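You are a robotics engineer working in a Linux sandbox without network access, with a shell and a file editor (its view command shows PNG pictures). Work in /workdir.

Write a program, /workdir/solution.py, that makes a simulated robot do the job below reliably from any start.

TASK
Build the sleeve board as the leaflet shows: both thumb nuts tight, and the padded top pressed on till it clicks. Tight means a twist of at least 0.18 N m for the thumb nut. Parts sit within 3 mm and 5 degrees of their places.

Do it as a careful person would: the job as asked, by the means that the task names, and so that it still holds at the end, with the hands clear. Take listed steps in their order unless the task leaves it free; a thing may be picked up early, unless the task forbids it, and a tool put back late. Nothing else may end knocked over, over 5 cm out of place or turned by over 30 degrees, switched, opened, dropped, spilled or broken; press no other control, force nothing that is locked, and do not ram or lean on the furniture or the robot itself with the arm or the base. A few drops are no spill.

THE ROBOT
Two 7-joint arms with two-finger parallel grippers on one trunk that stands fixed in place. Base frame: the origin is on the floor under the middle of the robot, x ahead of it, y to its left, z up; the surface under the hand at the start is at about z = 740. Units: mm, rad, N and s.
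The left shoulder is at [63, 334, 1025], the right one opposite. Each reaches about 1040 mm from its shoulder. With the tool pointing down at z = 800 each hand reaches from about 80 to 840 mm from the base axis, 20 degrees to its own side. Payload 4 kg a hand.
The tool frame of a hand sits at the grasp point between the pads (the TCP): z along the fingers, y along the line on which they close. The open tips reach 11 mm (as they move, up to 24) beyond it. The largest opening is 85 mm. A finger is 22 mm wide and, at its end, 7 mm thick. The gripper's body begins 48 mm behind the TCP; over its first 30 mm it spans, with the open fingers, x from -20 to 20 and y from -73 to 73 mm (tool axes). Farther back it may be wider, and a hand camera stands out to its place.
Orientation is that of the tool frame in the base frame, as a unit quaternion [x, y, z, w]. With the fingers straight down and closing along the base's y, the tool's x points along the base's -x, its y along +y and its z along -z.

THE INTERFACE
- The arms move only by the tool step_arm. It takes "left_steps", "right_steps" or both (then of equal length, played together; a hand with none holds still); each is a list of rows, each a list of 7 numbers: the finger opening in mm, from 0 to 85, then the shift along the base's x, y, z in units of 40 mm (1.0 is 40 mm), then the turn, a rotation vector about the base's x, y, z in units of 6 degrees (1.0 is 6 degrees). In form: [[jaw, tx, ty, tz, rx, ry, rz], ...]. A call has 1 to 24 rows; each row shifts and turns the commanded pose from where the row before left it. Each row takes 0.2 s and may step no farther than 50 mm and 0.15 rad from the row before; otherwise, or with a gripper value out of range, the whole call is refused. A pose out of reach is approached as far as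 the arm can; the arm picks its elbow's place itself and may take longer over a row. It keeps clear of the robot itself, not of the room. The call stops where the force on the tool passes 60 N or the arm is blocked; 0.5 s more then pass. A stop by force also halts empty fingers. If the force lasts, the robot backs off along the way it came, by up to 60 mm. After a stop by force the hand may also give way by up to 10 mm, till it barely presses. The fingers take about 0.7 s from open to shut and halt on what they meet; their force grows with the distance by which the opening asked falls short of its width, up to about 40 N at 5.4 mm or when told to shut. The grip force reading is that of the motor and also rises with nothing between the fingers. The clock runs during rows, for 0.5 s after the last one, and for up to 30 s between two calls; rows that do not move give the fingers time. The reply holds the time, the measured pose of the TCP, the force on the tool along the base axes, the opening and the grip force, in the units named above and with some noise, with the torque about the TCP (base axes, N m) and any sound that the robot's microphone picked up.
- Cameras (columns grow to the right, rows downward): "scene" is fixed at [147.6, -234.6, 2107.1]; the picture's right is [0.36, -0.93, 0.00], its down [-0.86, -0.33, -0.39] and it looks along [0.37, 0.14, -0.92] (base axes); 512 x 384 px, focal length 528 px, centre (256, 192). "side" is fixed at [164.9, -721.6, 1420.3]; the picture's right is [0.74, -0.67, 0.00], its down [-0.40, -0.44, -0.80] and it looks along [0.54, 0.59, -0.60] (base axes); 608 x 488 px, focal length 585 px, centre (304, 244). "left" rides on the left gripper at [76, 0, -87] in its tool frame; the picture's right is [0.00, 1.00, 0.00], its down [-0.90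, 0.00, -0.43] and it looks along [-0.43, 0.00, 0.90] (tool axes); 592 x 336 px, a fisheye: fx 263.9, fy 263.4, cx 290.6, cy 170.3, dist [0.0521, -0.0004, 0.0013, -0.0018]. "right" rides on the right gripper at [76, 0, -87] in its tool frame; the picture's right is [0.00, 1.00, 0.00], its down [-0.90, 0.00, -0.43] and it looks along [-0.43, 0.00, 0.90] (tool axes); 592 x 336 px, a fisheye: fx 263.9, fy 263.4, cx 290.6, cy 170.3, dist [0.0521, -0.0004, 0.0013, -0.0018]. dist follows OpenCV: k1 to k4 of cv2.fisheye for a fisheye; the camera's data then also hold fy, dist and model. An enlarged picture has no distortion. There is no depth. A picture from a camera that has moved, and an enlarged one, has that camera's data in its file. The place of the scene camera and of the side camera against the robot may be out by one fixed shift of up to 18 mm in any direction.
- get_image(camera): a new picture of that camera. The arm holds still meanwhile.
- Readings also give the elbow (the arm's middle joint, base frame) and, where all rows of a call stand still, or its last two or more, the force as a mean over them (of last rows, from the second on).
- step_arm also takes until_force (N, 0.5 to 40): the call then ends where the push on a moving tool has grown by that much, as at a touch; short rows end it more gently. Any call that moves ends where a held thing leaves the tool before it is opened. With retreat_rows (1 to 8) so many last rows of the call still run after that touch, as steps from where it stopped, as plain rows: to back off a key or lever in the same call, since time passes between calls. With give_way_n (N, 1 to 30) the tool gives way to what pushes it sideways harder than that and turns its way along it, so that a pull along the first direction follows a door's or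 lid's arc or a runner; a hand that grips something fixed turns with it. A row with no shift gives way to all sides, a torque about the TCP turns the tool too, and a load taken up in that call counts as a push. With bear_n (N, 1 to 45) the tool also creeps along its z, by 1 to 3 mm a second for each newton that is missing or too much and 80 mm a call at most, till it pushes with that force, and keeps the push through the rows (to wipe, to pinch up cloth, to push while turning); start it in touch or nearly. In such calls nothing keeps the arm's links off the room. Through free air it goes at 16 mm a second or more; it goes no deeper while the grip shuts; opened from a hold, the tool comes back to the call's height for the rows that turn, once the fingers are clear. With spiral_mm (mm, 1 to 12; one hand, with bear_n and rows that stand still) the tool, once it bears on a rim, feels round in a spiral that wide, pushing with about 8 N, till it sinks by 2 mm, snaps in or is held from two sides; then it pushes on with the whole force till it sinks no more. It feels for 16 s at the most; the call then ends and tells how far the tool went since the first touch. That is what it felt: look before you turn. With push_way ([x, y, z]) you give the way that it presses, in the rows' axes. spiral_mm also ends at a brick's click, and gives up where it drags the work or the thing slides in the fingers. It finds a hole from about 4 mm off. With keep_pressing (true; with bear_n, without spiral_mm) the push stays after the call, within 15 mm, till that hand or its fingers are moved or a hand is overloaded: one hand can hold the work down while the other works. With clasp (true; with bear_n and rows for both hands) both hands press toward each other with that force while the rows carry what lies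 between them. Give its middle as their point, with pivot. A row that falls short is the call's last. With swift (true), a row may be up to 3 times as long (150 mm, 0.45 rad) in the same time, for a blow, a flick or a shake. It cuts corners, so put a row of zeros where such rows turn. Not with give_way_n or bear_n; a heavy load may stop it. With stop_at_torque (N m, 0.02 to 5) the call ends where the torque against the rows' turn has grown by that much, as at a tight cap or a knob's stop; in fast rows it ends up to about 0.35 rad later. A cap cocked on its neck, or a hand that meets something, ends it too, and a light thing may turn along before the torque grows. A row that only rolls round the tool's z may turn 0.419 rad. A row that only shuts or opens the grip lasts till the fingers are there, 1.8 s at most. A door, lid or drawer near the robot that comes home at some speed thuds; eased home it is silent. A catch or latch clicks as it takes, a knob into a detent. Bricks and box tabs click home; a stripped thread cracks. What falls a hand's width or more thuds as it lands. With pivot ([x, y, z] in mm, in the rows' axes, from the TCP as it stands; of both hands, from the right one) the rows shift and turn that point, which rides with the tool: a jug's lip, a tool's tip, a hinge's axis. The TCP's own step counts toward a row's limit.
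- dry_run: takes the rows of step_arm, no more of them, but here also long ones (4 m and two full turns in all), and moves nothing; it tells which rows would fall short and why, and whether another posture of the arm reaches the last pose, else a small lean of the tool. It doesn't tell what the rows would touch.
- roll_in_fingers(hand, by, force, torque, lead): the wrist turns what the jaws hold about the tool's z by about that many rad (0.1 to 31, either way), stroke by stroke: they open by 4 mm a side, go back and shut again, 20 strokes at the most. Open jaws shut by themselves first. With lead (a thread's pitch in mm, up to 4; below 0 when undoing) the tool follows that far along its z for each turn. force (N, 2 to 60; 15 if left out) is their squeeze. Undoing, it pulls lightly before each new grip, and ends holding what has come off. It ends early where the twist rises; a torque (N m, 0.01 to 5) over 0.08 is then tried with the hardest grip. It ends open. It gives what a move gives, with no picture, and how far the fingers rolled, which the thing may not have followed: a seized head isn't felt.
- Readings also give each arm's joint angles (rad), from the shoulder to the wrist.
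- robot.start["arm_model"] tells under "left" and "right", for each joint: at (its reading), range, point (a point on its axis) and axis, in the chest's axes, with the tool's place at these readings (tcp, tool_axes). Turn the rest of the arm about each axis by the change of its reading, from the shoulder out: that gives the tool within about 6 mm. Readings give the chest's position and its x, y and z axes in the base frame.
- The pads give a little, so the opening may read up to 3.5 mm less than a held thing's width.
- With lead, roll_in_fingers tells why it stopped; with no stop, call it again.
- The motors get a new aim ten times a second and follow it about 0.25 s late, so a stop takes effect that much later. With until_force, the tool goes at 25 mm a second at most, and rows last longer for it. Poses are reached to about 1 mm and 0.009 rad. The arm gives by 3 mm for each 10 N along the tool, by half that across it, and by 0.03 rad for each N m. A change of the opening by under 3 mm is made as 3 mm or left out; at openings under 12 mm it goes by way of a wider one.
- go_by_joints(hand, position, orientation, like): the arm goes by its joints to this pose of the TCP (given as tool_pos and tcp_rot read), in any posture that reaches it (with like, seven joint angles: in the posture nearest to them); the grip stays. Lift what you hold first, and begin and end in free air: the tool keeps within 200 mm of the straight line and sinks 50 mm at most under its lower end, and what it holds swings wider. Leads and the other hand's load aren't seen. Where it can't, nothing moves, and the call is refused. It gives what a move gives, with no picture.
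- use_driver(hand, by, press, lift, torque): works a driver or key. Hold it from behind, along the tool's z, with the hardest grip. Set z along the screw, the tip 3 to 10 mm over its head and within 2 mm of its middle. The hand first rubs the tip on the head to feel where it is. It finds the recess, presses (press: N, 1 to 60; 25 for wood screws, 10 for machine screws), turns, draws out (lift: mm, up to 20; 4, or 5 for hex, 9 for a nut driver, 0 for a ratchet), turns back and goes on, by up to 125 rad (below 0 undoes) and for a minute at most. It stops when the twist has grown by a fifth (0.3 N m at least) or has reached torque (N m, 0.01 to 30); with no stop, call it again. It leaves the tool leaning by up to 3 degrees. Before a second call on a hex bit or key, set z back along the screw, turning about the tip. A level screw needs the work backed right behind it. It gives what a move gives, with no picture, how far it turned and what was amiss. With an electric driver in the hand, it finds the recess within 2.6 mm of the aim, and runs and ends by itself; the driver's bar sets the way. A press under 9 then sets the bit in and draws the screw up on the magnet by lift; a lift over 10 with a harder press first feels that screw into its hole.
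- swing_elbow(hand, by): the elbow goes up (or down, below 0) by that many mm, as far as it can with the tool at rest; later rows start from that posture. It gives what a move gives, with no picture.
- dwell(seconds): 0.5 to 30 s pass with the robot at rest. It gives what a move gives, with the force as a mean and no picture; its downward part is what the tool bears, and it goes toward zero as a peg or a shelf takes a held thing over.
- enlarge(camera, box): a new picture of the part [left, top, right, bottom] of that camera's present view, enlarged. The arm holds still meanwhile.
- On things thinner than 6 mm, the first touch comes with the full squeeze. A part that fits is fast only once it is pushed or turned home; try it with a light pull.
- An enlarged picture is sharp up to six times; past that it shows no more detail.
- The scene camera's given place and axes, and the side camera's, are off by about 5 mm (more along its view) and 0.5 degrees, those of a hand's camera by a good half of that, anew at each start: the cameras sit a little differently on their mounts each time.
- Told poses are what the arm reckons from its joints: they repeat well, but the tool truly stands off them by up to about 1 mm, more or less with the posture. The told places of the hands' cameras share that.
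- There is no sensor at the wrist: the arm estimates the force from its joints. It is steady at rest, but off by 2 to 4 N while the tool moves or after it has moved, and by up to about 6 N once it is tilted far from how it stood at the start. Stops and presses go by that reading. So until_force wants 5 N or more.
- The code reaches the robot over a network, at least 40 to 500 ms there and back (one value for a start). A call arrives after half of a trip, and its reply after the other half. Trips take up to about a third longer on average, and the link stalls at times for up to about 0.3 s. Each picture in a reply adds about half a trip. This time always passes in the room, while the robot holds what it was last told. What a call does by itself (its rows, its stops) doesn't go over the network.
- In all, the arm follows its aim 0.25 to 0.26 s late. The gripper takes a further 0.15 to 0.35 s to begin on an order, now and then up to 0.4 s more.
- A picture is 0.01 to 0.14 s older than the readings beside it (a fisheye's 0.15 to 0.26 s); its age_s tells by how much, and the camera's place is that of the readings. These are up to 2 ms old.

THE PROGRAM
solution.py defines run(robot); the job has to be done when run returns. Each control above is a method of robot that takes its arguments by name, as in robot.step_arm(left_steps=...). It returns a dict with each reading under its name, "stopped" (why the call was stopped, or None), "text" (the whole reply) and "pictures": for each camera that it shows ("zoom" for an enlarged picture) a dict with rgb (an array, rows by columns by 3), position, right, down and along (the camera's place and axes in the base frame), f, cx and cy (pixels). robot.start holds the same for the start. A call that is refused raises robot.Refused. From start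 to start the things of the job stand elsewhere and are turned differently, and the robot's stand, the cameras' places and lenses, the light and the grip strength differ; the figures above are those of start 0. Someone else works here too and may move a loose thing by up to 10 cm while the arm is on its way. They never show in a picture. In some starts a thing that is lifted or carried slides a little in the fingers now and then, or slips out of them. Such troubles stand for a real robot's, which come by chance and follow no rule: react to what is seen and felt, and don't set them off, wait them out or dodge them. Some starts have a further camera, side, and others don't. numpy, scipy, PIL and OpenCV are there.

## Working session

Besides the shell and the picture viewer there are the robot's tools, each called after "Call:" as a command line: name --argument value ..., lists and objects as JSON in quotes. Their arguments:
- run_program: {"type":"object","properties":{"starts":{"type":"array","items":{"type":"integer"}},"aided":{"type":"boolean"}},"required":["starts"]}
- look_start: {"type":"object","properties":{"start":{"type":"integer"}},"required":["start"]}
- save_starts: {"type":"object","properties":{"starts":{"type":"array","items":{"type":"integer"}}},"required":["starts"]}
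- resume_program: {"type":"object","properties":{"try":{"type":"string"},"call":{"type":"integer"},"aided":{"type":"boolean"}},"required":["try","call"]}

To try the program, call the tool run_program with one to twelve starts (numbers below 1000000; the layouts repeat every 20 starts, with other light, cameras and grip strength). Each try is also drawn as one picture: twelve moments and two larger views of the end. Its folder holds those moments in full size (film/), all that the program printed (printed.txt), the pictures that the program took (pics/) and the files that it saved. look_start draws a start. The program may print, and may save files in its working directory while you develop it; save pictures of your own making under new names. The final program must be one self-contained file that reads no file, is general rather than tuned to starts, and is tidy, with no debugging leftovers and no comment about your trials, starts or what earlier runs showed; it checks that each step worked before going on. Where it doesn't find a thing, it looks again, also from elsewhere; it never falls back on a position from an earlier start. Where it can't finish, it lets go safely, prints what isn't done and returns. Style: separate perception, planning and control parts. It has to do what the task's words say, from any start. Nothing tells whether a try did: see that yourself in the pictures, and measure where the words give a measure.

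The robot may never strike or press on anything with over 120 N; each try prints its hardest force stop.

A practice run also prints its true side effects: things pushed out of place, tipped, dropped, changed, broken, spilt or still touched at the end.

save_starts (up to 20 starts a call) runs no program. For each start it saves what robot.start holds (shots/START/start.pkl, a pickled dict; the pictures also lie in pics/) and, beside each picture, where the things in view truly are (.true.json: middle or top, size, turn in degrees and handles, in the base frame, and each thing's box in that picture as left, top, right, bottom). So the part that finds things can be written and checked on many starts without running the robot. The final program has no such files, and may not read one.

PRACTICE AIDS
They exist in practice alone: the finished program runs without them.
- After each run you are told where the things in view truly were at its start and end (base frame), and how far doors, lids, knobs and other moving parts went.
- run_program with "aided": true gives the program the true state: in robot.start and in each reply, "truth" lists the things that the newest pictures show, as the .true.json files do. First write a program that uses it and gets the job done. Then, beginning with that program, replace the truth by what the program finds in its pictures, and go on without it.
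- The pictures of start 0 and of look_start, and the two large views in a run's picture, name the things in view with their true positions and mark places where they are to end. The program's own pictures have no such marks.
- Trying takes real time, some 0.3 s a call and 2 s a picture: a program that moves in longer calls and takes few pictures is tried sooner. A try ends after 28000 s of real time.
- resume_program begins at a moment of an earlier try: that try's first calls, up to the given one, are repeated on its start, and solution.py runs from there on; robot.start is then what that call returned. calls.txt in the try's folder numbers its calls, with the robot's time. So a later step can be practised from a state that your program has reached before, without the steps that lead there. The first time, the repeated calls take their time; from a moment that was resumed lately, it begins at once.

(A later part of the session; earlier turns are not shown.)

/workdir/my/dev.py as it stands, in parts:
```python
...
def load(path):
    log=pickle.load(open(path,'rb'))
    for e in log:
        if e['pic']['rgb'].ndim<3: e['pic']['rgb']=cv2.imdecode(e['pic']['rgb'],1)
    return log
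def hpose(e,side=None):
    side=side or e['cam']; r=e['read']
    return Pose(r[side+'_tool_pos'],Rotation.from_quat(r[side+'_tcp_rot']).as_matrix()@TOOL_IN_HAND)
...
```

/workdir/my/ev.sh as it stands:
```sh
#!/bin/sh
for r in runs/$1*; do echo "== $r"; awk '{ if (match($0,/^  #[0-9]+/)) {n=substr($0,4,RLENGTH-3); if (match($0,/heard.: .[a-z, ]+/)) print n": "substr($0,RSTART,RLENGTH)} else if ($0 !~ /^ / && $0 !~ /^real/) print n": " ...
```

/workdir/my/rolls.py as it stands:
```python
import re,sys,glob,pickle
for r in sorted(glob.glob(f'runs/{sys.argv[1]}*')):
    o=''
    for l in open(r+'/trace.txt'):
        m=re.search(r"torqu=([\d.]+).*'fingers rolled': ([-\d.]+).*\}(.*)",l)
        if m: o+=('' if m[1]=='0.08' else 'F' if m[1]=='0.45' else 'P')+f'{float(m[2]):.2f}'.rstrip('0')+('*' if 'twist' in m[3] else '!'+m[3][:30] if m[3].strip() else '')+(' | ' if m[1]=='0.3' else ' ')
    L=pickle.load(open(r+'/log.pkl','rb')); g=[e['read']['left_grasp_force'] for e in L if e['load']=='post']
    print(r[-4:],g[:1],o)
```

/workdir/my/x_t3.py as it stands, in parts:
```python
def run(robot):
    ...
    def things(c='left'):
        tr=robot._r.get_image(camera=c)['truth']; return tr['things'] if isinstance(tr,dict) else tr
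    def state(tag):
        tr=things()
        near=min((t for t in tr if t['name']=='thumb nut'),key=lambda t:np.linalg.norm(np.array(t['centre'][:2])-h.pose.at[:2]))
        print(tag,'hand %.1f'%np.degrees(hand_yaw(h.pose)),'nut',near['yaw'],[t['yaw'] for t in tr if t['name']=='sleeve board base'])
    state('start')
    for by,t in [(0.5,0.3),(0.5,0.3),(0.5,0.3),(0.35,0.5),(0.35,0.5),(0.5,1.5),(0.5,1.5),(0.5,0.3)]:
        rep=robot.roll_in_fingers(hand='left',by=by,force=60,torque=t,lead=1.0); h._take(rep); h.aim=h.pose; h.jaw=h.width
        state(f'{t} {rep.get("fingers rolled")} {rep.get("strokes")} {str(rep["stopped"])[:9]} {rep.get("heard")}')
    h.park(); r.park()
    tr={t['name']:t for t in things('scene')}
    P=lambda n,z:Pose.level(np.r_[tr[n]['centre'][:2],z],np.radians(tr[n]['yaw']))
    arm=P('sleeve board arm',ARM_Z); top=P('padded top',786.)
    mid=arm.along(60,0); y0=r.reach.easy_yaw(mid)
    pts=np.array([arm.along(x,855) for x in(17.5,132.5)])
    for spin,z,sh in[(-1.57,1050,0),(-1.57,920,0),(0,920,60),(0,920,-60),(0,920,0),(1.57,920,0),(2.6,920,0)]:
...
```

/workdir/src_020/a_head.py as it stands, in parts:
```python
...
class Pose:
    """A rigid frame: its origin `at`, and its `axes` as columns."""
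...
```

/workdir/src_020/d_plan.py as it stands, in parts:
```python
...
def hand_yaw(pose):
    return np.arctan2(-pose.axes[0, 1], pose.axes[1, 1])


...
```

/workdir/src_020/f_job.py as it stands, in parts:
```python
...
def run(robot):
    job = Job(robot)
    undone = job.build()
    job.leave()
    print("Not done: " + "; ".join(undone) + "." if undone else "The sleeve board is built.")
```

Call:
run_program --starts '[1300,1301,1302,1303,1304,1305,1306,1307,1308,1309]'

```text
start 1300: the program ran to its end; ended at 968 s after 291 calls; force stops 0; side effects: none; picture: runs/020_start1300/film.png
truly, at the start (base frame, mm): sleeve board base middle [578.0, -11.0, 803.0], turned 166.0 degrees; sleeve board arm middle [701.0, -332.0, 767.0], turned 179.0 degrees; wooden post middle [697.0, 288.0, 783.0], turned -87.0 degrees; washer middle [580.0, 282.0, 755.0], turned -87.0 degrees; wooden post middle [701.0, 198.0, 783.0], turned -87.0 degrees; washer middle [584.0, 192.0, 755.0], turned -87.0 degrees; thumb nut middle [635.0, 285.0, 752.0], turned -87.0 degrees; thumb nut middle [639.0, 195.0, 752.0], turned -87.0 degrees; padded top middle [700.0, -426.0, 768.0], turned 179.0 degrees; sleeve board parts tray middle [637.0, 240.0, 747.0], turned -87.0 degrees; sleeve board tray middle [698.0, -379.0, 750.0], turned -91.0 degrees; small orange t-shirt middle [619.0, 546.0, 775.0], its own corners (two of the hem, then the upper outer ends) [[536.0, 533.0, 747.0], [604.0, 549.0, 745.0], [661.0, 440.0, 745.0], [563.0, 621.0, 745.0]], the middle of its top edge [695.0, 517.0, 749.0], 20% lying open; sleeve board leaflet middle [886.0, -50.0, 873.0], turned -88.0 degrees
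truly, at the end (base frame, mm): sleeve board base middle [579.0, -10.0, 803.0], turned 166.0 degrees; sleeve board arm middle [581.0, -11.0, 842.0], turned 167.0 degrees; wooden post middle [452.0, 20.0, 797.0], turned -122.0 degrees; washer middle [564.0, -7.0, 850.0], turned -109.0 degrees; wooden post middle [565.0, -7.0, 797.0], turned -110.0 degrees; washer middle [452.0, 21.0, 850.0], turned -114.0 degrees; thumb nut middle [565.0, -7.0, 858.0], turned -140.0 degrees; thumb nut middle [453.0, 20.0, 858.0], turned -132.0 degrees; padded top middle [581.0, -11.0, 857.0], turned 167.0 degrees; small orange t-shirt middle [619.0, 546.0, 775.0], its own corners (two of the hem, then the upper outer ends) [[536.0, 533.0, 747.0], [604.0, 549.0, 745.0], [661.0, 440.0, 745.0], [563.0, 621.0, 745.0]], the middle of its top edge [695.0, 517.0, 749.0], 20% lying open; ironing tub middle [703.0, 532.0, 780.0], turned -91.0 degrees
The sleeve board is built.
real 1777 {'step_arm': 607, 'get_image': 7, 'enlarge': 53, 'roll_in_fingers': 1060}

start 1301: the program ran to its end; ended at 1021 s after 297 calls; force stops 0; side effects: none; picture: runs/020_start1301/film.png
truly, at the start (base frame, mm): sleeve board base middle [580.0, -24.0, 803.0], turned -63.0 degrees; sleeve board arm middle [753.0, -345.0, 767.0], turned 175.0 degrees; wooden post middle [772.0, 324.0, 783.0], turned -87.0 degrees; washer middle [655.0, 319.0, 755.0], turned -87.0 degrees; wooden post middle [776.0, 234.0, 783.0], turned -87.0 degrees; washer middle [659.0, 229.0, 755.0], turned -87.0 degrees; thumb nut middle [710.0, 321.0, 752.0], turned -87.0 degrees; thumb nut middle [714.0, 231.0, 752.0], turned -87.0 degrees; padded top middle [745.0, -439.0, 768.0], turned 175.0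 degrees; sleeve board parts tray middle [712.0, 276.0, 747.0], turned -87.0 degrees; small orange t-shirt middle [690.0, 544.0, 775.0], its own corners (two of the hem, then the upper outer ends) [[607.0, 531.0, 747.0], [675.0, 548.0, 745.0], [732.0, 439.0, 745.0], [634.0, 619.0, 745.0]], the middle of its top edge [766.0, 515.0, 749.0], 20% lying open
truly, at the end (base frame, mm): sleeve board base middle [523.0, -7.0, 803.0], turned -68.0 degrees; sleeve board arm middle [523.0, -5.0, 842.0], turned -68.0 degrees; wooden post middle [572.0, -127.0, 797.0], turned -129.0 degrees; washer middle [529.0, -21.0, 850.0], turned -122.0 degrees; wooden post middle [529.0, -20.0, 797.0], turned -162.0 degrees; washer middle [572.0, -127.0, 850.0], turned -119.0 degrees; thumb nut middle [529.0, -21.0, 858.0], turned -146.0 degrees; thumb nut middle [572.0, -127.0, 858.0], turned -145.0 degrees; padded top middle [523.0, -5.0, 857.0], turned -68.0 degrees; small orange t-shirt middle [690.0, 544.0, 775.0], its own corners (two of the hem, then the upper outer ends) [[607.0, 531.0, 747.0], [675.0, 548.0, 745.0], [732.0, 439.0, 745.0], [634.0, 619.0, 745.0]], the middle of its top edge [766.0, 515.0, 749.0], 20% lying open
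The sleeve board is built.
real 1769 {'step_arm': 567, 'get_image': 8, 'enlarge': 55, 'roll_in_fingers': 1085}

start 1302: the program ran to its end; ended at 1098 s after 303 calls; force stops 0; side effects: none; picture: runs/020_start1302/film.png
truly, at the start (base frame, mm): sleeve board base middle [579.0, 71.0, 803.0], turned 173.0 degrees; sleeve board arm middle [750.0, -165.0, 767.0], turned -179.0 degrees; wooden post middle [673.0, 488.0, 783.0], turned -85.0 degrees; washer middle [556.0, 479.0, 755.0], turned -85.0 degrees; wooden post middle [680.0, 398.0, 783.0], turned -85.0 degrees; washer middle [563.0, 389.0, 755.0], turned -85.0 degrees; thumb nut middle [611.0, 483.0, 752.0], turned -85.0 degrees; thumb nut middle [618.0, 393.0, 752.0], turned -85.0 degrees; padded top middle [752.0, -259.0, 768.0], turned -179.0 degrees; sleeve board parts tray middle [614.0, 438.0, 747.0], turned -85.0 degrees; small orange t-shirt middle [579.0, 727.0, 775.0], its own corners (two of the hem, then the upper outer ends) [[498.0, 703.0, 747.0], [564.0, 728.0, 745.0], [635.0, 628.0, 745.0], [514.0, 794.0, 745.0]], the middle of its top edge [658.0, 708.0, 749.0], 20% lying open; ironing tub middle [664.0, 724.0, 780.0], turned -84.0 degrees
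truly, at the end (base frame, mm): sleeve board base middle [578.0, 71.0, 803.0], turned 173.0 degrees; sleeve board arm middle [581.0, 71.0, 842.0], turned 172.0 degrees; wooden post middle [450.0, 88.0, 797.0], turned -133.0 degrees; washer middle [449.0, 88.0, 850.0], turned -138.0 degrees; wooden post middle [564.0, 73.0, 797.0], turned -119.0 degrees; washer middle [563.0, 72.0, 850.0], turned -120.0 degrees; thumb nut middle [449.0, 88.0, 858.0], turned -156.0 degrees; thumb nut middle [563.0, 73.0, 858.0], turned -140.0 degrees; padded top middle [581.0, 71.0, 857.0], turned 172.0 degrees; small orange t-shirt middle [579.0, 727.0, 775.0], its own corners (two of the hem, then the upper outer ends) [[498.0, 703.0, 747.0], [564.0, 728.0, 745.0], [635.0, 628.0, 745.0], [514.0, 794.0, 745.0]], the middle of its top edge [658.0, 708.0, 749.0], 20% lying open; sleeve board parts tray middle [614.0, 438.0, 747.0], turned -85.0 degrees; ironing tub middle [664.0, 724.0, 780.0], turned -84.0 degrees
tightening the nut on the outer bolt: the nut is not tight on its washer
The sleeve board is built.
real 2002 {'step_arm': 601, 'get_image': 7, 'enlarge': 56, 'roll_in_fingers': 1288, 'go_by_joints': 3}

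start 1303: the program ran to its end; ended at 1065 s after 284 calls; force stops 0; side effects: none; picture: runs/020_start1303/film.png
truly, at the start (base frame, mm): sleeve board base middle [585.0, -83.0, 803.0], turned -169.0 degrees; sleeve board arm middle [749.0, -298.0, 767.0], turned 176.0 degrees; wooden post middle [744.0, 350.0, 783.0], turned -80.0 degrees; washer middle [629.0, 329.0, 755.0], turned -80.0 degrees; wooden post middle [760.0, 261.0, 783.0], turned -80.0 degrees; washer middle [645.0, 240.0, 755.0], turned -80.0 degrees; thumb nut middle [683.0, 339.0, 752.0], turned -80.0 degrees; thumb nut middle [699.0, 250.0, 752.0], turned -80.0 degrees; padded top middle [743.0, -392.0, 768.0], turned 176.0 degrees; sleeve board parts tray middle [691.0, 294.0, 747.0], turned -80.0 degrees
truly, at the end (base frame, mm): sleeve board base middle [586.0, -83.0, 803.0], turned -169.0 degrees; sleeve board arm middle [588.0, -83.0, 842.0], turned -170.0 degrees; wooden post middle [458.0, -107.0, 797.0], turned -128.0 degrees; washer middle [571.0, -86.0, 850.0], turned -114.0 degrees; wooden post middle [571.0, -86.0, 797.0], turned -114.0 degrees; washer middle [458.0, -107.0, 850.0], turned -124.0 degrees; thumb nut middle [458.0, -107.0, 858.0], turned -152.0 degrees; thumb nut middle [571.0, -86.0, 858.0], turned -128.0 degrees; padded top middle [588.0, -83.0, 857.0], turned -170.0 degrees; small orange t-shirt middle [684.0, 592.0, 775.0], its own corners (two of the hem, then the upper outer ends) [[601.0, 578.0, 747.0], [670.0, 595.0, 745.0], [727.0, 486.0, 745.0], [628.0, 667.0, 745.0]], the middle of its top edge [760.0, 563.0, 749.0], 20% lying open
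The sleeve board is built.
real 1984 {'step_arm': 682, 'get_image': 9, 'enlarge': 71, 'roll_in_fingers': 1176}

start 1304: the program ran to its end; ended at 1008 s after 310 calls; force stops 0; side effects: none; picture: runs/020_start1304/film.png
truly, at the start (base frame, mm): sleeve board base middle [591.0, -71.0, 803.0], turned 44.0 degrees; sleeve board arm middle [782.0, -327.0, 767.0], turned -176.0 degrees; wooden post middle [723.0, 299.0, 783.0], turned -99.0 degrees; washer middle [607.0, 318.0, 755.0], turned -99.0 degrees; wooden post middle [708.0, 210.0, 783.0], turned -99.0 degrees; washer middle [593.0, 229.0, 755.0], turned -99.0 degrees; thumb nut middle [662.0, 309.0, 752.0], turned -99.0 degrees; thumb nut middle [647.0, 220.0, 752.0], turned -99.0 degrees; padded top middle [789.0, -420.0, 768.0], turned -176.0 degrees; sleeve board parts tray middle [654.0, 264.0, 747.0], turned -99.0 degrees; small orange t-shirt middle [634.0, 566.0, 775.0], its own corners (two of the hem, then the upper outer ends) [[552.0, 547.0, 747.0], [619.0, 568.0, 745.0], [684.0, 464.0, 745.0], [573.0, 636.0, 745.0]], the middle of its top edge [712.0, 543.0, 749.0], 20% lying open
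truly, at the end (base frame, mm): sleeve board base middle [580.0, -68.0, 803.0], turned 48.0 degrees; sleeve board arm middle [579.0, -69.0, 842.0], turned 48.0 degrees; wooden post middle [666.0, 29.0, 797.0], turned -124.0 degrees; washer middle [590.0, -57.0, 850.0], turned -136.0 degrees; wooden post middle [590.0, -57.0, 797.0], turned -125.0 degrees; washer middle [666.0, 29.0, 850.0], turned -113.0 degrees; thumb nut middle [590.0, -57.0, 858.0], turned -160.0 degrees; thumb nut middle [666.0, 29.0, 858.0], turned -144.0 degrees; padded top middle [579.0, -69.0, 857.0], turned 48.0 degrees; small orange t-shirt middle [634.0, 566.0, 775.0], its own corners (two of the hem, then the upper outer ends) [[552.0, 547.0, 747.0], [619.0, 568.0, 745.0], [684.0, 464.0, 745.0], [573.0, 636.0, 745.0]], the middle of its top edge [712.0, 543.0, 749.0], 20% lying open; ironing tub middle [718.0, 558.0, 780.0], turned -87.0 degrees
The sleeve board is built.
real 1820 {'step_arm': 613, 'get_image': 8, 'enlarge': 48, 'roll_in_fingers': 1104}

start 1305: the program ran to its end; ended at 1116 s after 338 calls; force stops 0; side effects: none; picture: runs/020_start1305/film.png
truly, at the start (base frame, mm): sleeve board base middle [573.0, 51.0, 803.0], turned -16.0 degrees; sleeve board arm middle [794.0, -268.0, 767.0], turned -175.0 degrees; wooden post middle [716.0, 352.0, 783.0], turned -92.0 degrees; washer middle [599.0, 356.0, 755.0], turned -92.0 degrees; wooden post middle [713.0, 262.0, 783.0], turned -92.0 degrees; washer middle [596.0, 266.0, 755.0], turned -92.0 degrees; thumb nut middle [654.0, 354.0, 752.0], turned -92.0 degrees; thumb nut middle [651.0, 264.0, 752.0], turned -92.0 degrees; padded top middle [802.0, -361.0, 768.0], turned -175.0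 degrees; sleeve board parts tray middle [653.0, 309.0, 747.0], turned -92.0 degrees; small orange t-shirt middle [656.0, 623.0, 775.0], its own corners (two of the hem, then the upper outer ends) [[573.0, 607.0, 747.0], [641.0, 626.0, 745.0], [702.0, 519.0, 745.0], [598.0, 696.0, 745.0]], the middle of its top edge [733.0, 596.0, 749.0], 20% lying open; ironing tub middle [740.0, 611.0, 780.0], turned -90.0 degrees; sleeve board tray middle [795.0, -315.0, 750.0], turned -85.0 degrees; small orange t-shirt middle [828.0, 610.0, 775.0], its own corners (two of the hem, then the upper outer ends) [[799.0, 601.0, 746.0], [825.0, 593.0, 745.0], [894.0, 526.0, 745.0], [814.0, 710.0, 746.0]], the middle of its top edge [871.0, 640.0, 746.0], 20% lying open
truly, at the end (base frame, mm): sleeve board base middle [546.0, 69.0, 803.0], turned -15.0 degrees; sleeve board arm middle [544.0, 69.0, 842.0], turned -15.0 degrees; wooden post middle [671.0, 34.0, 797.0], turned -122.0 degrees; washer middle [560.0, 65.0, 850.0], turned -124.0 degrees; wooden post middle [560.0, 65.0, 797.0], turned -114.0 degrees; washer middle [670.0, 34.0, 850.0], turned -109.0 degrees; thumb nut middle [671.0, 34.0, 858.0], turned -147.0 degrees; thumb nut middle [560.0, 65.0, 858.0], turned 120.0 degrees; padded top middle [544.0, 69.0, 857.0], turned -15.0 degrees; small orange t-shirt middle [656.0, 623.0, 775.0], its own corners (two of the hem, then the upper outer ends) [[573.0, 607.0, 747.0], [641.0, 626.0, 745.0], [702.0, 519.0, 745.0], [598.0, 696.0, 745.0]], the middle of its top edge [733.0, 596.0, 749.0], 20% lying open
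the nut on the middle bolt: the fingers did not shut on the thumb nut
tightening the nut on the middle bolt: nothing lies between the fingers
The sleeve board is built.
real 1985 {'step_arm': 680, 'get_image': 9, 'enlarge': 58, 'roll_in_fingers': 1181}

start 1306: the program ran to its end; ended at 1070 s after 326 calls; force stops 0; side effects: none; picture: runs/020_start1306/film.png
truly, at the start (base frame, mm): sleeve board base middle [553.0, -12.0, 803.0], turned -25.0 degrees; sleeve board arm middle [739.0, -295.0, 767.0], turned 175.0 degrees; wooden post middle [710.0, 358.0, 783.0], turned -106.0 degrees; washer middle [598.0, 391.0, 755.0], turned -106.0 degrees; wooden post middle [685.0, 271.0, 783.0], turned -106.0 degrees; washer middle [573.0, 304.0, 755.0], turned -106.0 degrees; thumb nut middle [651.0, 375.0, 752.0], turned -106.0 degrees; thumb nut middle [625.0, 289.0, 752.0], turned -106.0 degrees; padded top middle [731.0, -389.0, 768.0], turned 175.0 degrees; sleeve board parts tray middle [638.0, 332.0, 747.0], turned -106.0 degrees; small orange t-shirt middle [632.0, 610.0, 775.0], its own corners (two of the hem, then the upper outer ends) [[550.0, 595.0, 747.0], [618.0, 613.0, 745.0], [678.0, 506.0, 745.0], [575.0, 684.0, 745.0]], the middle of its top edge [709.0, 583.0, 749.0], 20% lying open; ironing tub middle [716.0, 598.0, 780.0], turned -90.0 degrees
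truly, at the end (base frame, mm): sleeve board base middle [505.0, 5.0, 803.0], turned -22.0 degrees; sleeve board arm middle [503.0, 6.0, 842.0], turned -22.0 degrees; wooden post middle [626.0, -44.0, 797.0], turned -142.0 degrees; washer middle [519.0, -1.0, 850.0], turned -141.0 degrees; wooden post middle [519.0, -1.0, 797.0], turned -141.0 degrees; washer middle [625.0, -44.0, 850.0], turned -138.0 degrees; thumb nut middle [625.0, -44.0, 858.0], turned -167.0 degrees; thumb nut middle [519.0, 0.0, 858.0], turned -162.0 degrees; padded top middle [503.0, 6.0, 857.0], turned -22.0 degrees; small orange t-shirt middle [632.0, 610.0, 775.0], its own corners (two of the hem, then the upper outer ends) [[550.0, 595.0, 747.0], [618.0, 613.0, 745.0], [678.0, 506.0, 745.0], [575.0, 684.0, 745.0]], the middle of its top edge [709.0, 583.0, 749.0], 20% lying open; ironing tub middle [716.0, 598.0, 780.0], turned -90.0 degrees; sleeve board parts tray middle [638.0, 332.0, 747.0], turned -106.0 degrees
the post on the middle bolt: the post slipped out of the fingers
The sleeve board is built.
real 1903 {'step_arm': 630, 'get_image': 8, 'enlarge': 53, 'go_by_joints': 2, 'roll_in_fingers': 1158}

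start 1307: the program ran to its end; ended at 1137 s after 314 calls; force stops 0; side effects: none; picture: runs/020_start1307/film.png
truly, at the start (base frame, mm): sleeve board base middle [568.0, 85.0, 803.0], turned -152.0 degrees; sleeve board arm middle [780.0, -190.0, 767.0], turned -165.0 degrees; wooden post middle [632.0, 445.0, 783.0], turned -84.0 degrees; washer middle [516.0, 432.0, 755.0], turned -84.0 degrees; wooden post middle [642.0, 355.0, 783.0], turned -84.0 degrees; washer middle [526.0, 343.0, 755.0], turned -84.0 degrees; thumb nut middle [571.0, 438.0, 752.0], turned -84.0 degrees; thumb nut middle [581.0, 349.0, 752.0], turned -84.0 degrees; padded top middle [803.0, -281.0, 768.0], turned -165.0 degrees; sleeve board parts tray middle [576.0, 393.0, 747.0], turned -84.0 degrees; small orange t-shirt middle [547.0, 687.0, 775.0], its own corners (two of the hem, then the upper outer ends) [[466.0, 662.0, 747.0], [532.0, 688.0, 745.0], [604.0, 589.0, 745.0], [481.0, 753.0, 745.0]], the middle of its top edge [626.0, 669.0, 749.0], 20% lying open; ironing tub middle [632.0, 685.0, 780.0], turned -83.0 degrees; small orange t-shirt middle [719.0, 694.0, 775.0], its own corners (two of the hem, then the upper outer ends) [[691.0, 681.0, 746.0], [719.0, 676.0, 745.0], [794.0, 617.0, 745.0], [694.0, 791.0, 746.0]], the middle of its top edge [759.0, 728.0, 746.0], 20% lying open
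truly, at the end (base frame, mm): sleeve board base middle [567.0, 85.0, 803.0], turned -152.0 degrees; sleeve board arm middle [570.0, 87.0, 842.0], turned -153.0 degrees; wooden post middle [554.0, 78.0, 797.0], turned -123.0 degrees; washer middle [553.0, 78.0, 850.0], turned -127.0 degrees; wooden post middle [452.0, 25.0, 797.0], turned -124.0 degrees; washer middle [451.0, 25.0, 850.0], turned -121.0 degrees; thumb nut middle [452.0, 25.0, 858.0], turned -156.0 degrees; thumb nut middle [554.0, 79.0, 858.0], turned -136.0 degrees; padded top middle [570.0, 87.0, 857.0], turned -153.0 degrees; small orange t-shirt middle [547.0, 687.0, 775.0], its own corners (two of the hem, then the upper outer ends) [[466.0, 662.0, 747.0], [532.0, 688.0, 745.0], [604.0, 589.0, 745.0], [481.0, 753.0, 745.0]], the middle of its top edge [626.0, 669.0, 749.0], 20% lying open; sleeve board parts tray middle [576.0, 393.0, 747.0], turned -84.0 degrees; ironing tub middle [632.0, 685.0, 780.0], turned -83.0 degrees
tightening the nut on the middle bolt: the nut is not tight on its washer
tightening the nut on the middle bolt: the nut is not tight on its washer
The sleeve board is built.
real 2074 {'step_arm': 559, 'get_image': 6, 'enlarge': 52, 'roll_in_fingers': 1404, 'go_by_joints': 3}

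start 1308: the program ran to its end; ended at 972 s after 289 calls; force stops 0; side effects: none; picture: runs/020_start1308/film.png
truly, at the start (base frame, mm): sleeve board base middle [644.0, -27.0, 803.0], turned 89.0 degrees; sleeve board arm middle [729.0, -306.0, 767.0], turned -178.0 degrees; wooden post middle [727.0, 363.0, 783.0], turned -87.0 degrees; washer middle [610.0, 358.0, 755.0], turned -87.0 degrees; wooden post middle [731.0, 273.0, 783.0], turned -87.0 degrees; washer middle [614.0, 268.0, 755.0], turned -87.0 degrees; thumb nut middle [665.0, 360.0, 752.0], turned -87.0 degrees; thumb nut middle [669.0, 270.0, 752.0], turned -87.0 degrees; padded top middle [732.0, -400.0, 768.0], turned -178.0 degrees; sleeve board parts tray middle [667.0, 315.0, 747.0], turned -87.0 degrees; sleeve board tray middle [728.0, -353.0, 750.0], turned -88.0 degrees; small orange t-shirt middle [649.0, 579.0, 775.0], its own corners (two of the hem, then the upper outer ends) [[566.0, 561.0, 747.0], [634.0, 581.0, 745.0], [697.0, 476.0, 745.0], [589.0, 651.0, 745.0]], the middle of its top edge [726.0, 554.0, 749.0], 20% lying open
truly, at the end (base frame, mm): sleeve board base middle [645.0, -27.0, 803.0], turned 89.0 degrees; sleeve board arm middle [644.0, -29.0, 842.0], turned 89.0 degrees; wooden post middle [647.0, 103.0, 797.0], turned -112.0 degrees; washer middle [645.0, -12.0, 850.0], turned -121.0 degrees; wooden post middle [645.0, -12.0, 797.0], turned -114.0 degrees; washer middle [647.0, 104.0, 850.0], turned -96.0 degrees; thumb nut middle [645.0, -12.0, 858.0], turned -144.0 degrees; thumb nut middle [647.0, 103.0, 858.0], turned -126.0 degrees; padded top middle [644.0, -29.0, 857.0], turned 89.0 degrees; small orange t-shirt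 middle [649.0, 579.0, 775.0], its own corners (two of the hem, then the upper outer ends) [[566.0, 561.0, 747.0], [634.0, 581.0, 745.0], [697.0, 476.0, 745.0], [589.0, 651.0, 745.0]], the middle of its top edge [726.0, 554.0, 749.0], 20% lying open
The sleeve board is built.
real 1776 {'step_arm': 567, 'get_image': 6, 'enlarge': 48, 'roll_in_fingers': 1104, 'go_by_joints': 3}

start 1309: the program ran to its end; ended at 1079 s after 300 calls; force stops 0; side effects: none; picture: runs/020_start1309/film.png
truly, at the start (base frame, mm): sleeve board base middle [534.0, 12.0, 803.0], turned 67.0 degrees; sleeve board arm middle [653.0, -305.0, 767.0], turned 172.0 degrees; wooden post middle [700.0, 366.0, 783.0], turned -94.0 degrees; washer middle [583.0, 375.0, 755.0], turned -94.0 degrees; wooden post middle [693.0, 276.0, 783.0], turned -94.0 degrees; washer middle [576.0, 285.0, 755.0], turned -94.0 degrees; thumb nut middle [638.0, 370.0, 752.0], turned -94.0 degrees; thumb nut middle [631.0, 281.0, 752.0], turned -94.0 degrees; padded top middle [640.0, -398.0, 768.0], turned 172.0 degrees; sleeve board parts tray middle [634.0, 326.0, 747.0], turned -94.0 degrees; small orange t-shirt middle [640.0, 587.0, 775.0], its own corners (two of the hem, then the upper outer ends) [[556.0, 576.0, 747.0], [625.0, 590.0, 745.0], [680.0, 480.0, 745.0], [586.0, 663.0, 745.0]], the middle of its top edge [715.0, 556.0, 749.0], 20% lying open; sleeve board tray middle [644.0, -351.0, 750.0], turned -98.0 degrees; ironing tub middle [723.0, 570.0, 780.0], turned -93.0 degrees; sleeve board leaflet middle [877.0, 18.0, 873.0], turned -96.0 degrees; small orange t-shirt middle [811.0, 564.0, 775.0], its own corners (two of the hem, then the upper outer ends)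 [[781.0, 557.0, 746.0], [807.0, 547.0, 745.0], [871.0, 477.0, 745.0], [802.0, 665.0, 746.0]], the middle of its top edge [855.0, 591.0, 746.0], 20% lying open
truly, at the end (base frame, mm): sleeve board base middle [534.0, 13.0, 803.0], turned 67.0 degrees; sleeve board arm middle [534.0, 10.0, 842.0], turned 67.0 degrees; wooden post middle [586.0, 132.0, 797.0], turned -119.0 degrees; washer middle [540.0, 26.0, 850.0], turned -137.0 degrees; wooden post middle [540.0, 26.0, 797.0], turned -122.0 degrees; washer middle [586.0, 132.0, 850.0], turned -108.0 degrees; thumb nut middle [540.0, 26.0, 858.0], turned -154.0 degrees; thumb nut middle [585.0, 132.0, 858.0], turned -136.0 degrees; padded top middle [534.0, 10.0, 857.0], turned 67.0 degrees; small orange t-shirt middle [640.0, 587.0, 775.0], its own corners (two of the hem, then the upper outer ends) [[556.0, 576.0, 747.0], [625.0, 590.0, 745.0], [680.0, 480.0, 745.0], [586.0, 663.0, 745.0]], the middle of its top edge [715.0, 556.0, 749.0], 20% lying open; sleeve board tray middle [644.0, -351.0, 750.0], turned -98.0 degrees; ironing tub middle [723.0, 570.0, 780.0], turned -93.0 degrees; sleeve board parts tray middle [634.0, 326.0, 747.0], turned -94.0 degrees
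the padded top: the padded top slipped out of the fingers
The sleeve board is built.
real 1926 {'step_arm': 634, 'get_image': 9, 'enlarge': 64, 'roll_in_fingers': 1162}
```

```bash
cd /workdir && python3 my/rolls.py 020; my/ev.sh 020 | tr '\n' ' ' | sed 's/== /\n/g'; echo
```

```text
1300 [35.5] 15.88 15.53 6.3* F0.33* F0.8 F0.8 P0.* | 16.06 15.71 5.62* F0.8 F0.17* F0.02* P0.02* | 
1301 [31.5] 15.88 15.71 5.45* F0.8 F0.8 F0.17* P0.* | 15.36 12.57 9.65* F0.33* F0.02* F0.8 P0.02* | 
1302 [27.7] 15.88 12.57 8.76* F0.8 F0.8 F0.28* P0.02* | 16.23 15.71 5.32* F0.8 F0.17* F0.8 P0.8 | 0.04* F0.8 F0.8 F0.8 P0.02* | 
1303 [34.8] 15.53 12.57 8.74* F0.8 F0.21* F0.17* P0.02* | 15.88 15.53 6.49* F0.42* F0.8 F0.8 P0.02* | 
1304 [39.2] 15.71 12.39 8.76* F0.33* F0.02* F0.02* P0.02* | 15.53 12.57 9.44* F0.8 F0.02* F0.02* P0.* | 
1305 [38.2] 15.88 12.57 8.76* F0.33* F0.! the grip shut on nothing 0.* F0.04* F0.02* F0.02* P0.02* | 15.53 15.71 5.6* F0.8 F0.19* F0.02* P0.* | 
1306 [28.4] 15.88 12.57 8.76* F0.8 F0.17* F0.8 P0.17* | 15.53 12.57 8.74* F0.8 F0.8 F0.8 P0.3* | 
1307 [28.8] 15.88 12.57 8.76* F0.8 F0.8 F0.37* P0.8 | 0.* F0.8 F0.8 F0.8 P0.8 | 0.* F0.8 F0.8 F0.02* P0.59* | 16.06 12.57 8.31* F0.8 F0.8 F0.8 P0.38* | 
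1308 [35.5] 15.53 12.57 8.87* F0.8 F0.8 F0.19* P0.* | 15.71 12.57 9.44* F0.42* F0.02* F0.8 P0.* | 
1309 [35.8] 16.06 12.39 8.74* F0.8 F0.17* F0.8 P0.17* | 15.88 12.57 8.76* F0.8 F0.26* F0.26* P0.02* | 

runs/020_start1300 277: heard': 'snap 291: The sleeve board is built. 
runs/020_start1301 284: heard': 'snap 297: The sleeve board is built. 
runs/020_start1302 237: tightening the nut on the outer bolt: the nut is not tight on its washer 287: heard': 'snap 303: The sleeve board is built. 
runs/020_start1303 270: heard': 'snap 284: The sleeve board is built. 
runs/020_start1304 296: heard': 'snap 310: The sleeve board is built. 
runs/020_start1305 196: the nut on the middle bolt: the fingers did not shut on the thumb nut 239: tightening the nut on the middle bolt: nothing lies between the fingers 326: heard': 'snap 338: The sleeve board is built. 
runs/020_start1306 46: the post on the middle bolt: the post slipped out of the fingers 313: heard': 'snap 326: The sleeve board is built. 
runs/020_start1307 200: tightening the nut on the middle bolt: the nut is not tight on its washer 213: tightening the nut on the middle bolt: the nut is not tight on its washer 298: heard': 'snap 314: The sleeve board is built. 
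runs/020_start1308 273: heard': 'snap 289: The sleeve board is built. 
runs/020_start1309 252: the padded top: the padded top slipped out of the fingers 287: heard': 'snap 300: The sleeve board is built. 
```

```bash
cd /workdir; ls runs/020_start1307; grep -n "roll " runs/020_start1307/trace.txt | sed -E 's/ \([0-9]+s\)//; s/ +/ /g; s/lead=1.0//; s/tighten roll l//' | cut -c1-260 | head -20; grep -h "roll" runs/020_start1307/calls.txt | sed -n 6,7p | cut -c1-600
```

```text
calls.txt
film
film.png
log.pkl
pics
printed.txt
solution.py
trace.txt
299: #190 414.7  by=31.0 force=15 torqu=0.08  [554.8, 77.5, 882.2] F[1.5, -1.6, -2.6] Tz-0.11 w38.8 j2.85 {'fingers rolled': 15.882, 'strokes': 6} 
300: #191 475.9  by=31.0 force=15 torqu=0.08  [554.2, 77.6, 880.5] F[0.3, -0.2, -2.7] Tz-0.16 w39.1 j2.85 {'fingers rolled': 12.566, 'strokes': 5} 
301: #192 529.4  by=31.0 force=15 torqu=0.08  [554.4, 77.5, 880.0] F[1.6, -0.4, -3.3] Tz-0.16 w38.8 j1.88 {'fingers rolled': 8.762, 'strokes': 5} the twist at the wrist rose to the torque asked for
302: #193 544.9  by=0.8 force=60 torqu=0.45  [554.0, 77.5, 879.8] F[1.0, -1.7, -2.4] Tz0.02 w38.8 j2.30 {'fingers rolled': 0.803, 'strokes': 2} 
303: #194 570.1  by=0.8 force=60 torqu=0.45  [554.2, 77.6, 879.7] F[-0.7, -0.7, -0.5] Tz-0.08 w39.1 j2.21 {'fingers rolled': 0.803, 'strokes': 3} 
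304: #195 592.4  by=0.8 force=60 torqu=0.45  [553.9, 77.6, 879.1] F[0.4, -1.0, -2.4] Tz-0.01 w39.7 j1.93 {'fingers rolled': 0.367, 'strokes': 2} the twist at the wrist rose to the torque asked for
305: #196 599.2  by=0.8 force=60 torqu=0.3  [553.9, 78.1, 879.1] F[1.0, -1.4, -3.0] Tz-0.01 w37.5 j2.63 {'fingers rolled': 0.803, 'strokes': 1} 
317: #205 624.1  by=31.0 force=15 torqu=0.08  [555.5, 77.2, 879.2] F[1.0, -1.8, -1.2] Tz-0.14 w38.1 j-0.07 {'fingers rolled': 0.0, 'strokes': 2} the twist at the wrist rose to the torque asked for
318: #206 631.2  by=0.8 force=60 torqu=0.45  [555.0, 76.9, 879.1] F[0.8, -1.8, -1.2] Tz-0.21 w37.5 j0.62 {'fingers rolled': 0.803, 'strokes': 1} 
319: #207 637.3  by=0.8 force=60 torqu=0.45  [554.5, 77.3, 879.5] F[0.2, 1.0, -2.3] Tz-0.03 w38.1 j1.29 {'fingers rolled': 0.803, 'strokes': 1} 
320: #208 644.0  by=0.8 force=60 torqu=0.45  [555.0, 77.6, 879.5] F[2.2, -2.4, -2.6] Tz-0.11 w38.1 j1.99 {'fingers rolled': 0.803, 'strokes': 1} 
321: #209 650.8  by=0.8 force=60 torqu=0.3  [554.8, 77.6, 879.5] F[1.6, -0.4, -3.9] Tz0.05 w38.1 j2.70 {'fingers rolled': 0.803, 'strokes': 1} 
333: #218 675.6  by=31.0 force=15 torqu=0.08  [555.0, 77.6, 878.4] F[0.5, 0.5, -2.1] Tz-0.02 w38.1 j-0.04 {'fingers rolled': 0.0, 'strokes': 2} the twist at the wrist rose to the torque asked for
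334: #219 682.7  by=0.8 force=60 torqu=0.45  [554.8, 77.6, 878.3] F[1.5, -3.0, -2.0] Tz-0.21 w38.1 j0.64 {'fingers rolled': 0.803, 'strokes': 1} 
335: #220 699.6  by=0.8 force=60 torqu=0.45  [554.7, 77.8, 878.9] F[3.0, -0.8, 0.9] Tz-0.19 w38.1 j1.14 {'fingers rolled': 0.803, 'strokes': 2} 
336: #221 712.6  by=0.8 force=60 torqu=0.45  [554.7, 77.9, 879.0] F[2.0, -1.2, -1.7] Tz0.01 w37.5 j1.29 {'fingers rolled': 0.017, 'strokes': 2} the twist at the wrist rose to the torque asked for
337: #222 728.0  by=0.8 force=60 torqu=0.3  [555.1, 77.9, 879.1] F[0.0, -1.5, -0.9] Tz-0.18 w37.5 j1.97 {'fingers rolled': 0.593, 'strokes': 2} the twist at the wrist rose to the torque asked for
373: #249 834.6  by=31.0 force=15 torqu=0.08  [452.9, 25.1, 882.7] F[1.4, -2.1, -3.4] Tz-0.06 w38.8 j2.88 {'fingers rolled': 16.057, 'strokes': 6} 
374: #250 894.0  by=31.0 force=15 torqu=0.08  [452.1, 25.1, 880.5] F[-0.5, -1.3, -2.9] Tz-0.05 w38.4 j2.88 {'fingers rolled': 12.566, 'strokes': 5} 
375: #251 946.9  by=31.0 force=15 torqu=0.08  [452.3, 24.7, 879.7] F[-0.1, -2.5, -0.3] Tz-0.24 w38.8 j1.38 {'fingers rolled': 8.308, 'strokes': 5} the twist at the wrist rose to the torque asked for
195 592.4 s roll_in_fingers
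196 599.2 s roll_in_fingers
```

```bash
cd /workdir && cat > my/wind.py <<'E'
exec(open('my/dev.py').read())
def wind(run,y0,ends,baseyaw):
    log=pickle.load(open(glob.glob(f'runs/{run}')[0]+'/log.pkl','rb')); out=[]; g=None; rel=[]
    force=[e['read']['left_grasp_force'] for e in log if e['load']=='post'][0]
    for e in log:
        if e['tag'].startswith('fetch_round'): g=np.degrees(hand_yaw(hpose(e)))
        if e['tag'].startswith('measure_load<is_on') and e['load']=='thumb nut': rel.append((g,np.degrees(hand_yaw(hpose(e))),np.degrees(Pose(*e['base']).yaw)))
    for (g,r,b),y in zip(rel[-2:],ends):
        w=lambda a,m=360:(a+m/2)%m-m/2
        out.append(f"mis{w(y0-g,45):6.1f} plain{w(y0+r-g-y+w(baseyaw-b)):6.1f} snapped{(r-y+w(baseyaw-b))%45:6.1f} {(r-y+w(baseyaw-b)+22.5)%45:6.1f}")
    print(run[-4:],force,' | '.join(out))
if __name__=='__main__':
  for s,y0,e,b in [(0,-87,(-140,-132),167),(1,-87,(-146,-145),-68),(2,-85,(-140,-156),172),(3,-80,(-128,-152),-170),(4,-99,(-160,-144),48),(5,-92,(120,-147),-15),(6,-106,(-162,-167),-22),(7,-84,(-136,-156),-153),(8,-87,(-144,-126),89),(9,-94,(-154,-136),67)]:
    wind(f'020_start130{s}',y0,e,b)
E
python3 my/wind.py
```

```text
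1300 35.5 mis   7.5 plain  24.6 snapped  17.2   39.7 | mis  16.1 plain  21.0 snapped   4.9   27.4
1301 31.5 mis   3.7 plain  22.5 snapped  18.8   41.3 | mis  11.4 plain  24.6 snapped  13.2   35.7
1302 27.7 mis  -1.3 plain  20.7 snapped  22.0   44.5 | mis -10.6 plain  22.7 snapped  33.3   10.8
1303 34.8 mis  16.8 plain  14.8 snapped  43.0   20.5 | mis   9.3 plain  22.9 snapped  13.6   36.1
1304 39.2 mis  -7.1 plain  26.3 snapped  33.4   10.9 | mis   1.8 plain  28.8 snapped  27.0    4.5
1305 38.2 mis   4.5 plain  37.4 snapped  32.9   10.4 | mis  -0.1 plain  31.7 snapped  31.7    9.2
1306 28.4 mis -12.1 plain  24.3 snapped  36.4   13.9 | mis -20.4 plain  23.3 snapped  43.6   21.1
1307 28.8 mis   3.8 plain  21.4 snapped  17.6   40.1 | mis  -5.7 plain  21.5 snapped  27.3    4.8
1308 35.5 mis   0.0 plain  24.1 snapped  24.1    1.6 | mis   8.8 plain  23.5 snapped  14.7   37.2
1309 35.8 mis  -8.4 plain  23.6 snapped  32.0    9.5 | mis   0.8 plain  26.4 snapped  25.6    3.1
```

```bash
cd /workdir && ls runs/010* runs/011*; cut -c1-170 runs/010*/printed.txt | head -70
```

```text
runs/010_start54:
calls.txt
film
film.png
log.pkl
pics
printed.txt
solution.py
trace.txt

runs/011_start23:
calls.txt
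film
film.png
log.pkl
pics
printed.txt
solution.py
trace.txt
open hand 155.0 nut -82.0 others [129.0, 129.0] Tz 0.06+-0.01 w 42.3 0.1
shut hand 155.5 nut -82.0 others [129.0, 129.0] Tz 0.07+-0.01 w 25.2 31.8
 turn hand 153.3 nut -85.0 others [129.0, 129.0] Tz 0.10+-0.01 w 25.2 31.9
 turn hand 150.9 nut -87.0 others [129.0, 129.0] Tz 0.11+-0.00 w 25.2 32.0
 turn hand 148.9 nut -90.0 others [129.0, 129.0] Tz 0.07+-0.02 w 25.2 32.0
 turn hand 146.6 nut -92.0 others [129.0, 129.0] Tz 0.07+-0.01 w 25.2 31.9
 turn hand 144.3 nut -95.0 others [129.0, 129.0] Tz -0.01+-0.01 w 25.2 31.9
 turn hand 141.9 nut -97.0 others [129.0, 129.0] Tz 0.09+-0.07 w 25.2 32.4
 turn hand 139.7 nut -100.0 others [129.0, 129.0] Tz 0.09+-0.04 w 25.2 31.6
 turn hand 137.7 nut -102.0 others [129.0, 129.0] Tz 0.15+-0.05 w 25.2 31.7
 turn hand 135.2 nut -104.0 others [129.0, 129.0] Tz 0.19+-0.04 w 25.2 32.2
 turn hand 133.0 nut -106.0 others [129.0, 129.0] Tz 0.27+-0.06 w 25.2 31.5
 turn hand 127.7 nut -110.0 others [129.0, 129.0] Tz 0.29+-0.05 w 25.2 31.8
 turn hand 121.7 nut -110.0 others [129.0, 129.0] Tz 0.22+-0.05 w 25.5 31.9
 turn hand 115.8 nut -110.0 others [129.0, 129.0] Tz 0.11+-0.10 w 25.9 31.6
open hand 115.4 nut -110.0 others [129.0, 129.0] Tz 0.08+-0.01 w 39.9 0.0
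roll 0.2 0.0 the twist at the wrist rose to the torqu None hand 114.6 nut -110.0 others [129.0, 129.0] Tz -0.07+-0.00 w 38.8 0.0
roll 0.3 0.349 the twist at the wrist rose to the torqu None hand 90.0 nut -113.0 others [129.0, 129.0] Tz 0.01+-0.00 w 39.2 0.1
roll 0.3 0.017 the twist at the wrist rose to the torqu None hand 88.9 nut -114.0 others [129.0, 129.0] Tz -0.01+-0.00 w 36.4 0.1
roll 0.4 0.017 the twist at the wrist rose to the torqu None hand 84.5 nut -117.0 others [129.0, 129.0] Tz -0.12+-0.00 w 36.4 0.0
roll 0.5 0.803 None None hand 39.0 nut -117.0 others [129.0, 129.0] Tz 0.01+-0.00 w 37.1 0.0
open hand 150.8 nut -123.0 others [129.0, 129.0] Tz -0.01+-0.01 w 42.3 0.1
shut hand 150.9 nut -123.0 others [129.0, 129.0] Tz -0.00+-0.03 w 25.9 31.4
 turn hand 149.1 nut -123.0 others [129.0, 129.0] Tz 0.14+-0.05 w 25.9 32.6
 turn hand 146.8 nut -123.0 others [129.0, 129.0] Tz 0.10+-0.05 w 25.9 31.7
 turn hand 144.4 nut -123.0 others [129.0, 129.0] Tz 0.04+-0.10 w 25.9 31.9
 turn hand 141.8 nut -123.0 others [129.0, 129.0] Tz 0.03+-0.02 w 25.9 31.8
 turn hand 139.8 nut -123.0 others [129.0, 129.0] Tz -0.03+-0.04 w 25.5 32.0
 turn hand 137.1 nut -123.0 others [129.0, 129.0] Tz -0.02+-0.05 w 25.5 31.8
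 turn hand 131.1 nut -122.0 others [129.0, 129.0] Tz -0.18+-0.02 w 24.8 32.1
 turn hand 125.8 nut -122.0 others [129.0, 129.0] Tz -0.02+-0.04 w 24.1 31.4
open hand 125.6 nut -122.0 others [129.0, 129.0] Tz -0.05+-0.00 w 40.2 0.1
roll 0.3 0.017 the twist at the wrist rose to the torqu None hand 121.6 nut -126.0 others [129.0, 129.0] Tz 0.00+-0.00 w 36.4 0.1
roll 0.4 0.017 the twist at the wrist rose to the torqu None hand 114.0 nut -134.0 others [129.0, 129.0] Tz 0.00+-0.00 w 36.4 0.1
roll 0.5 0.803 None None hand 66.8 nut -135.0 others [129.0, 129.0] Tz 0.03+-0.00 w 36.4 0.0
roll 0.7 0.803 None None hand 21.0 nut -136.0 others [129.0, 129.0] Tz 0.00+-0.00 w 36.4 0.0
roll 1.0 0.803 None None hand 36.3 nut -136.0 others [129.0, 129.0] Tz -0.07+-0.00 w 36.8 0.0
roll 1.5 0.803 None None hand -9.8 nut -136.0 others [129.0, 129.0] Tz 0.00+-0.00 w 38.8 0.2
real 858 {'step_arm': 111, 'roll_in_fingers': 288}
```

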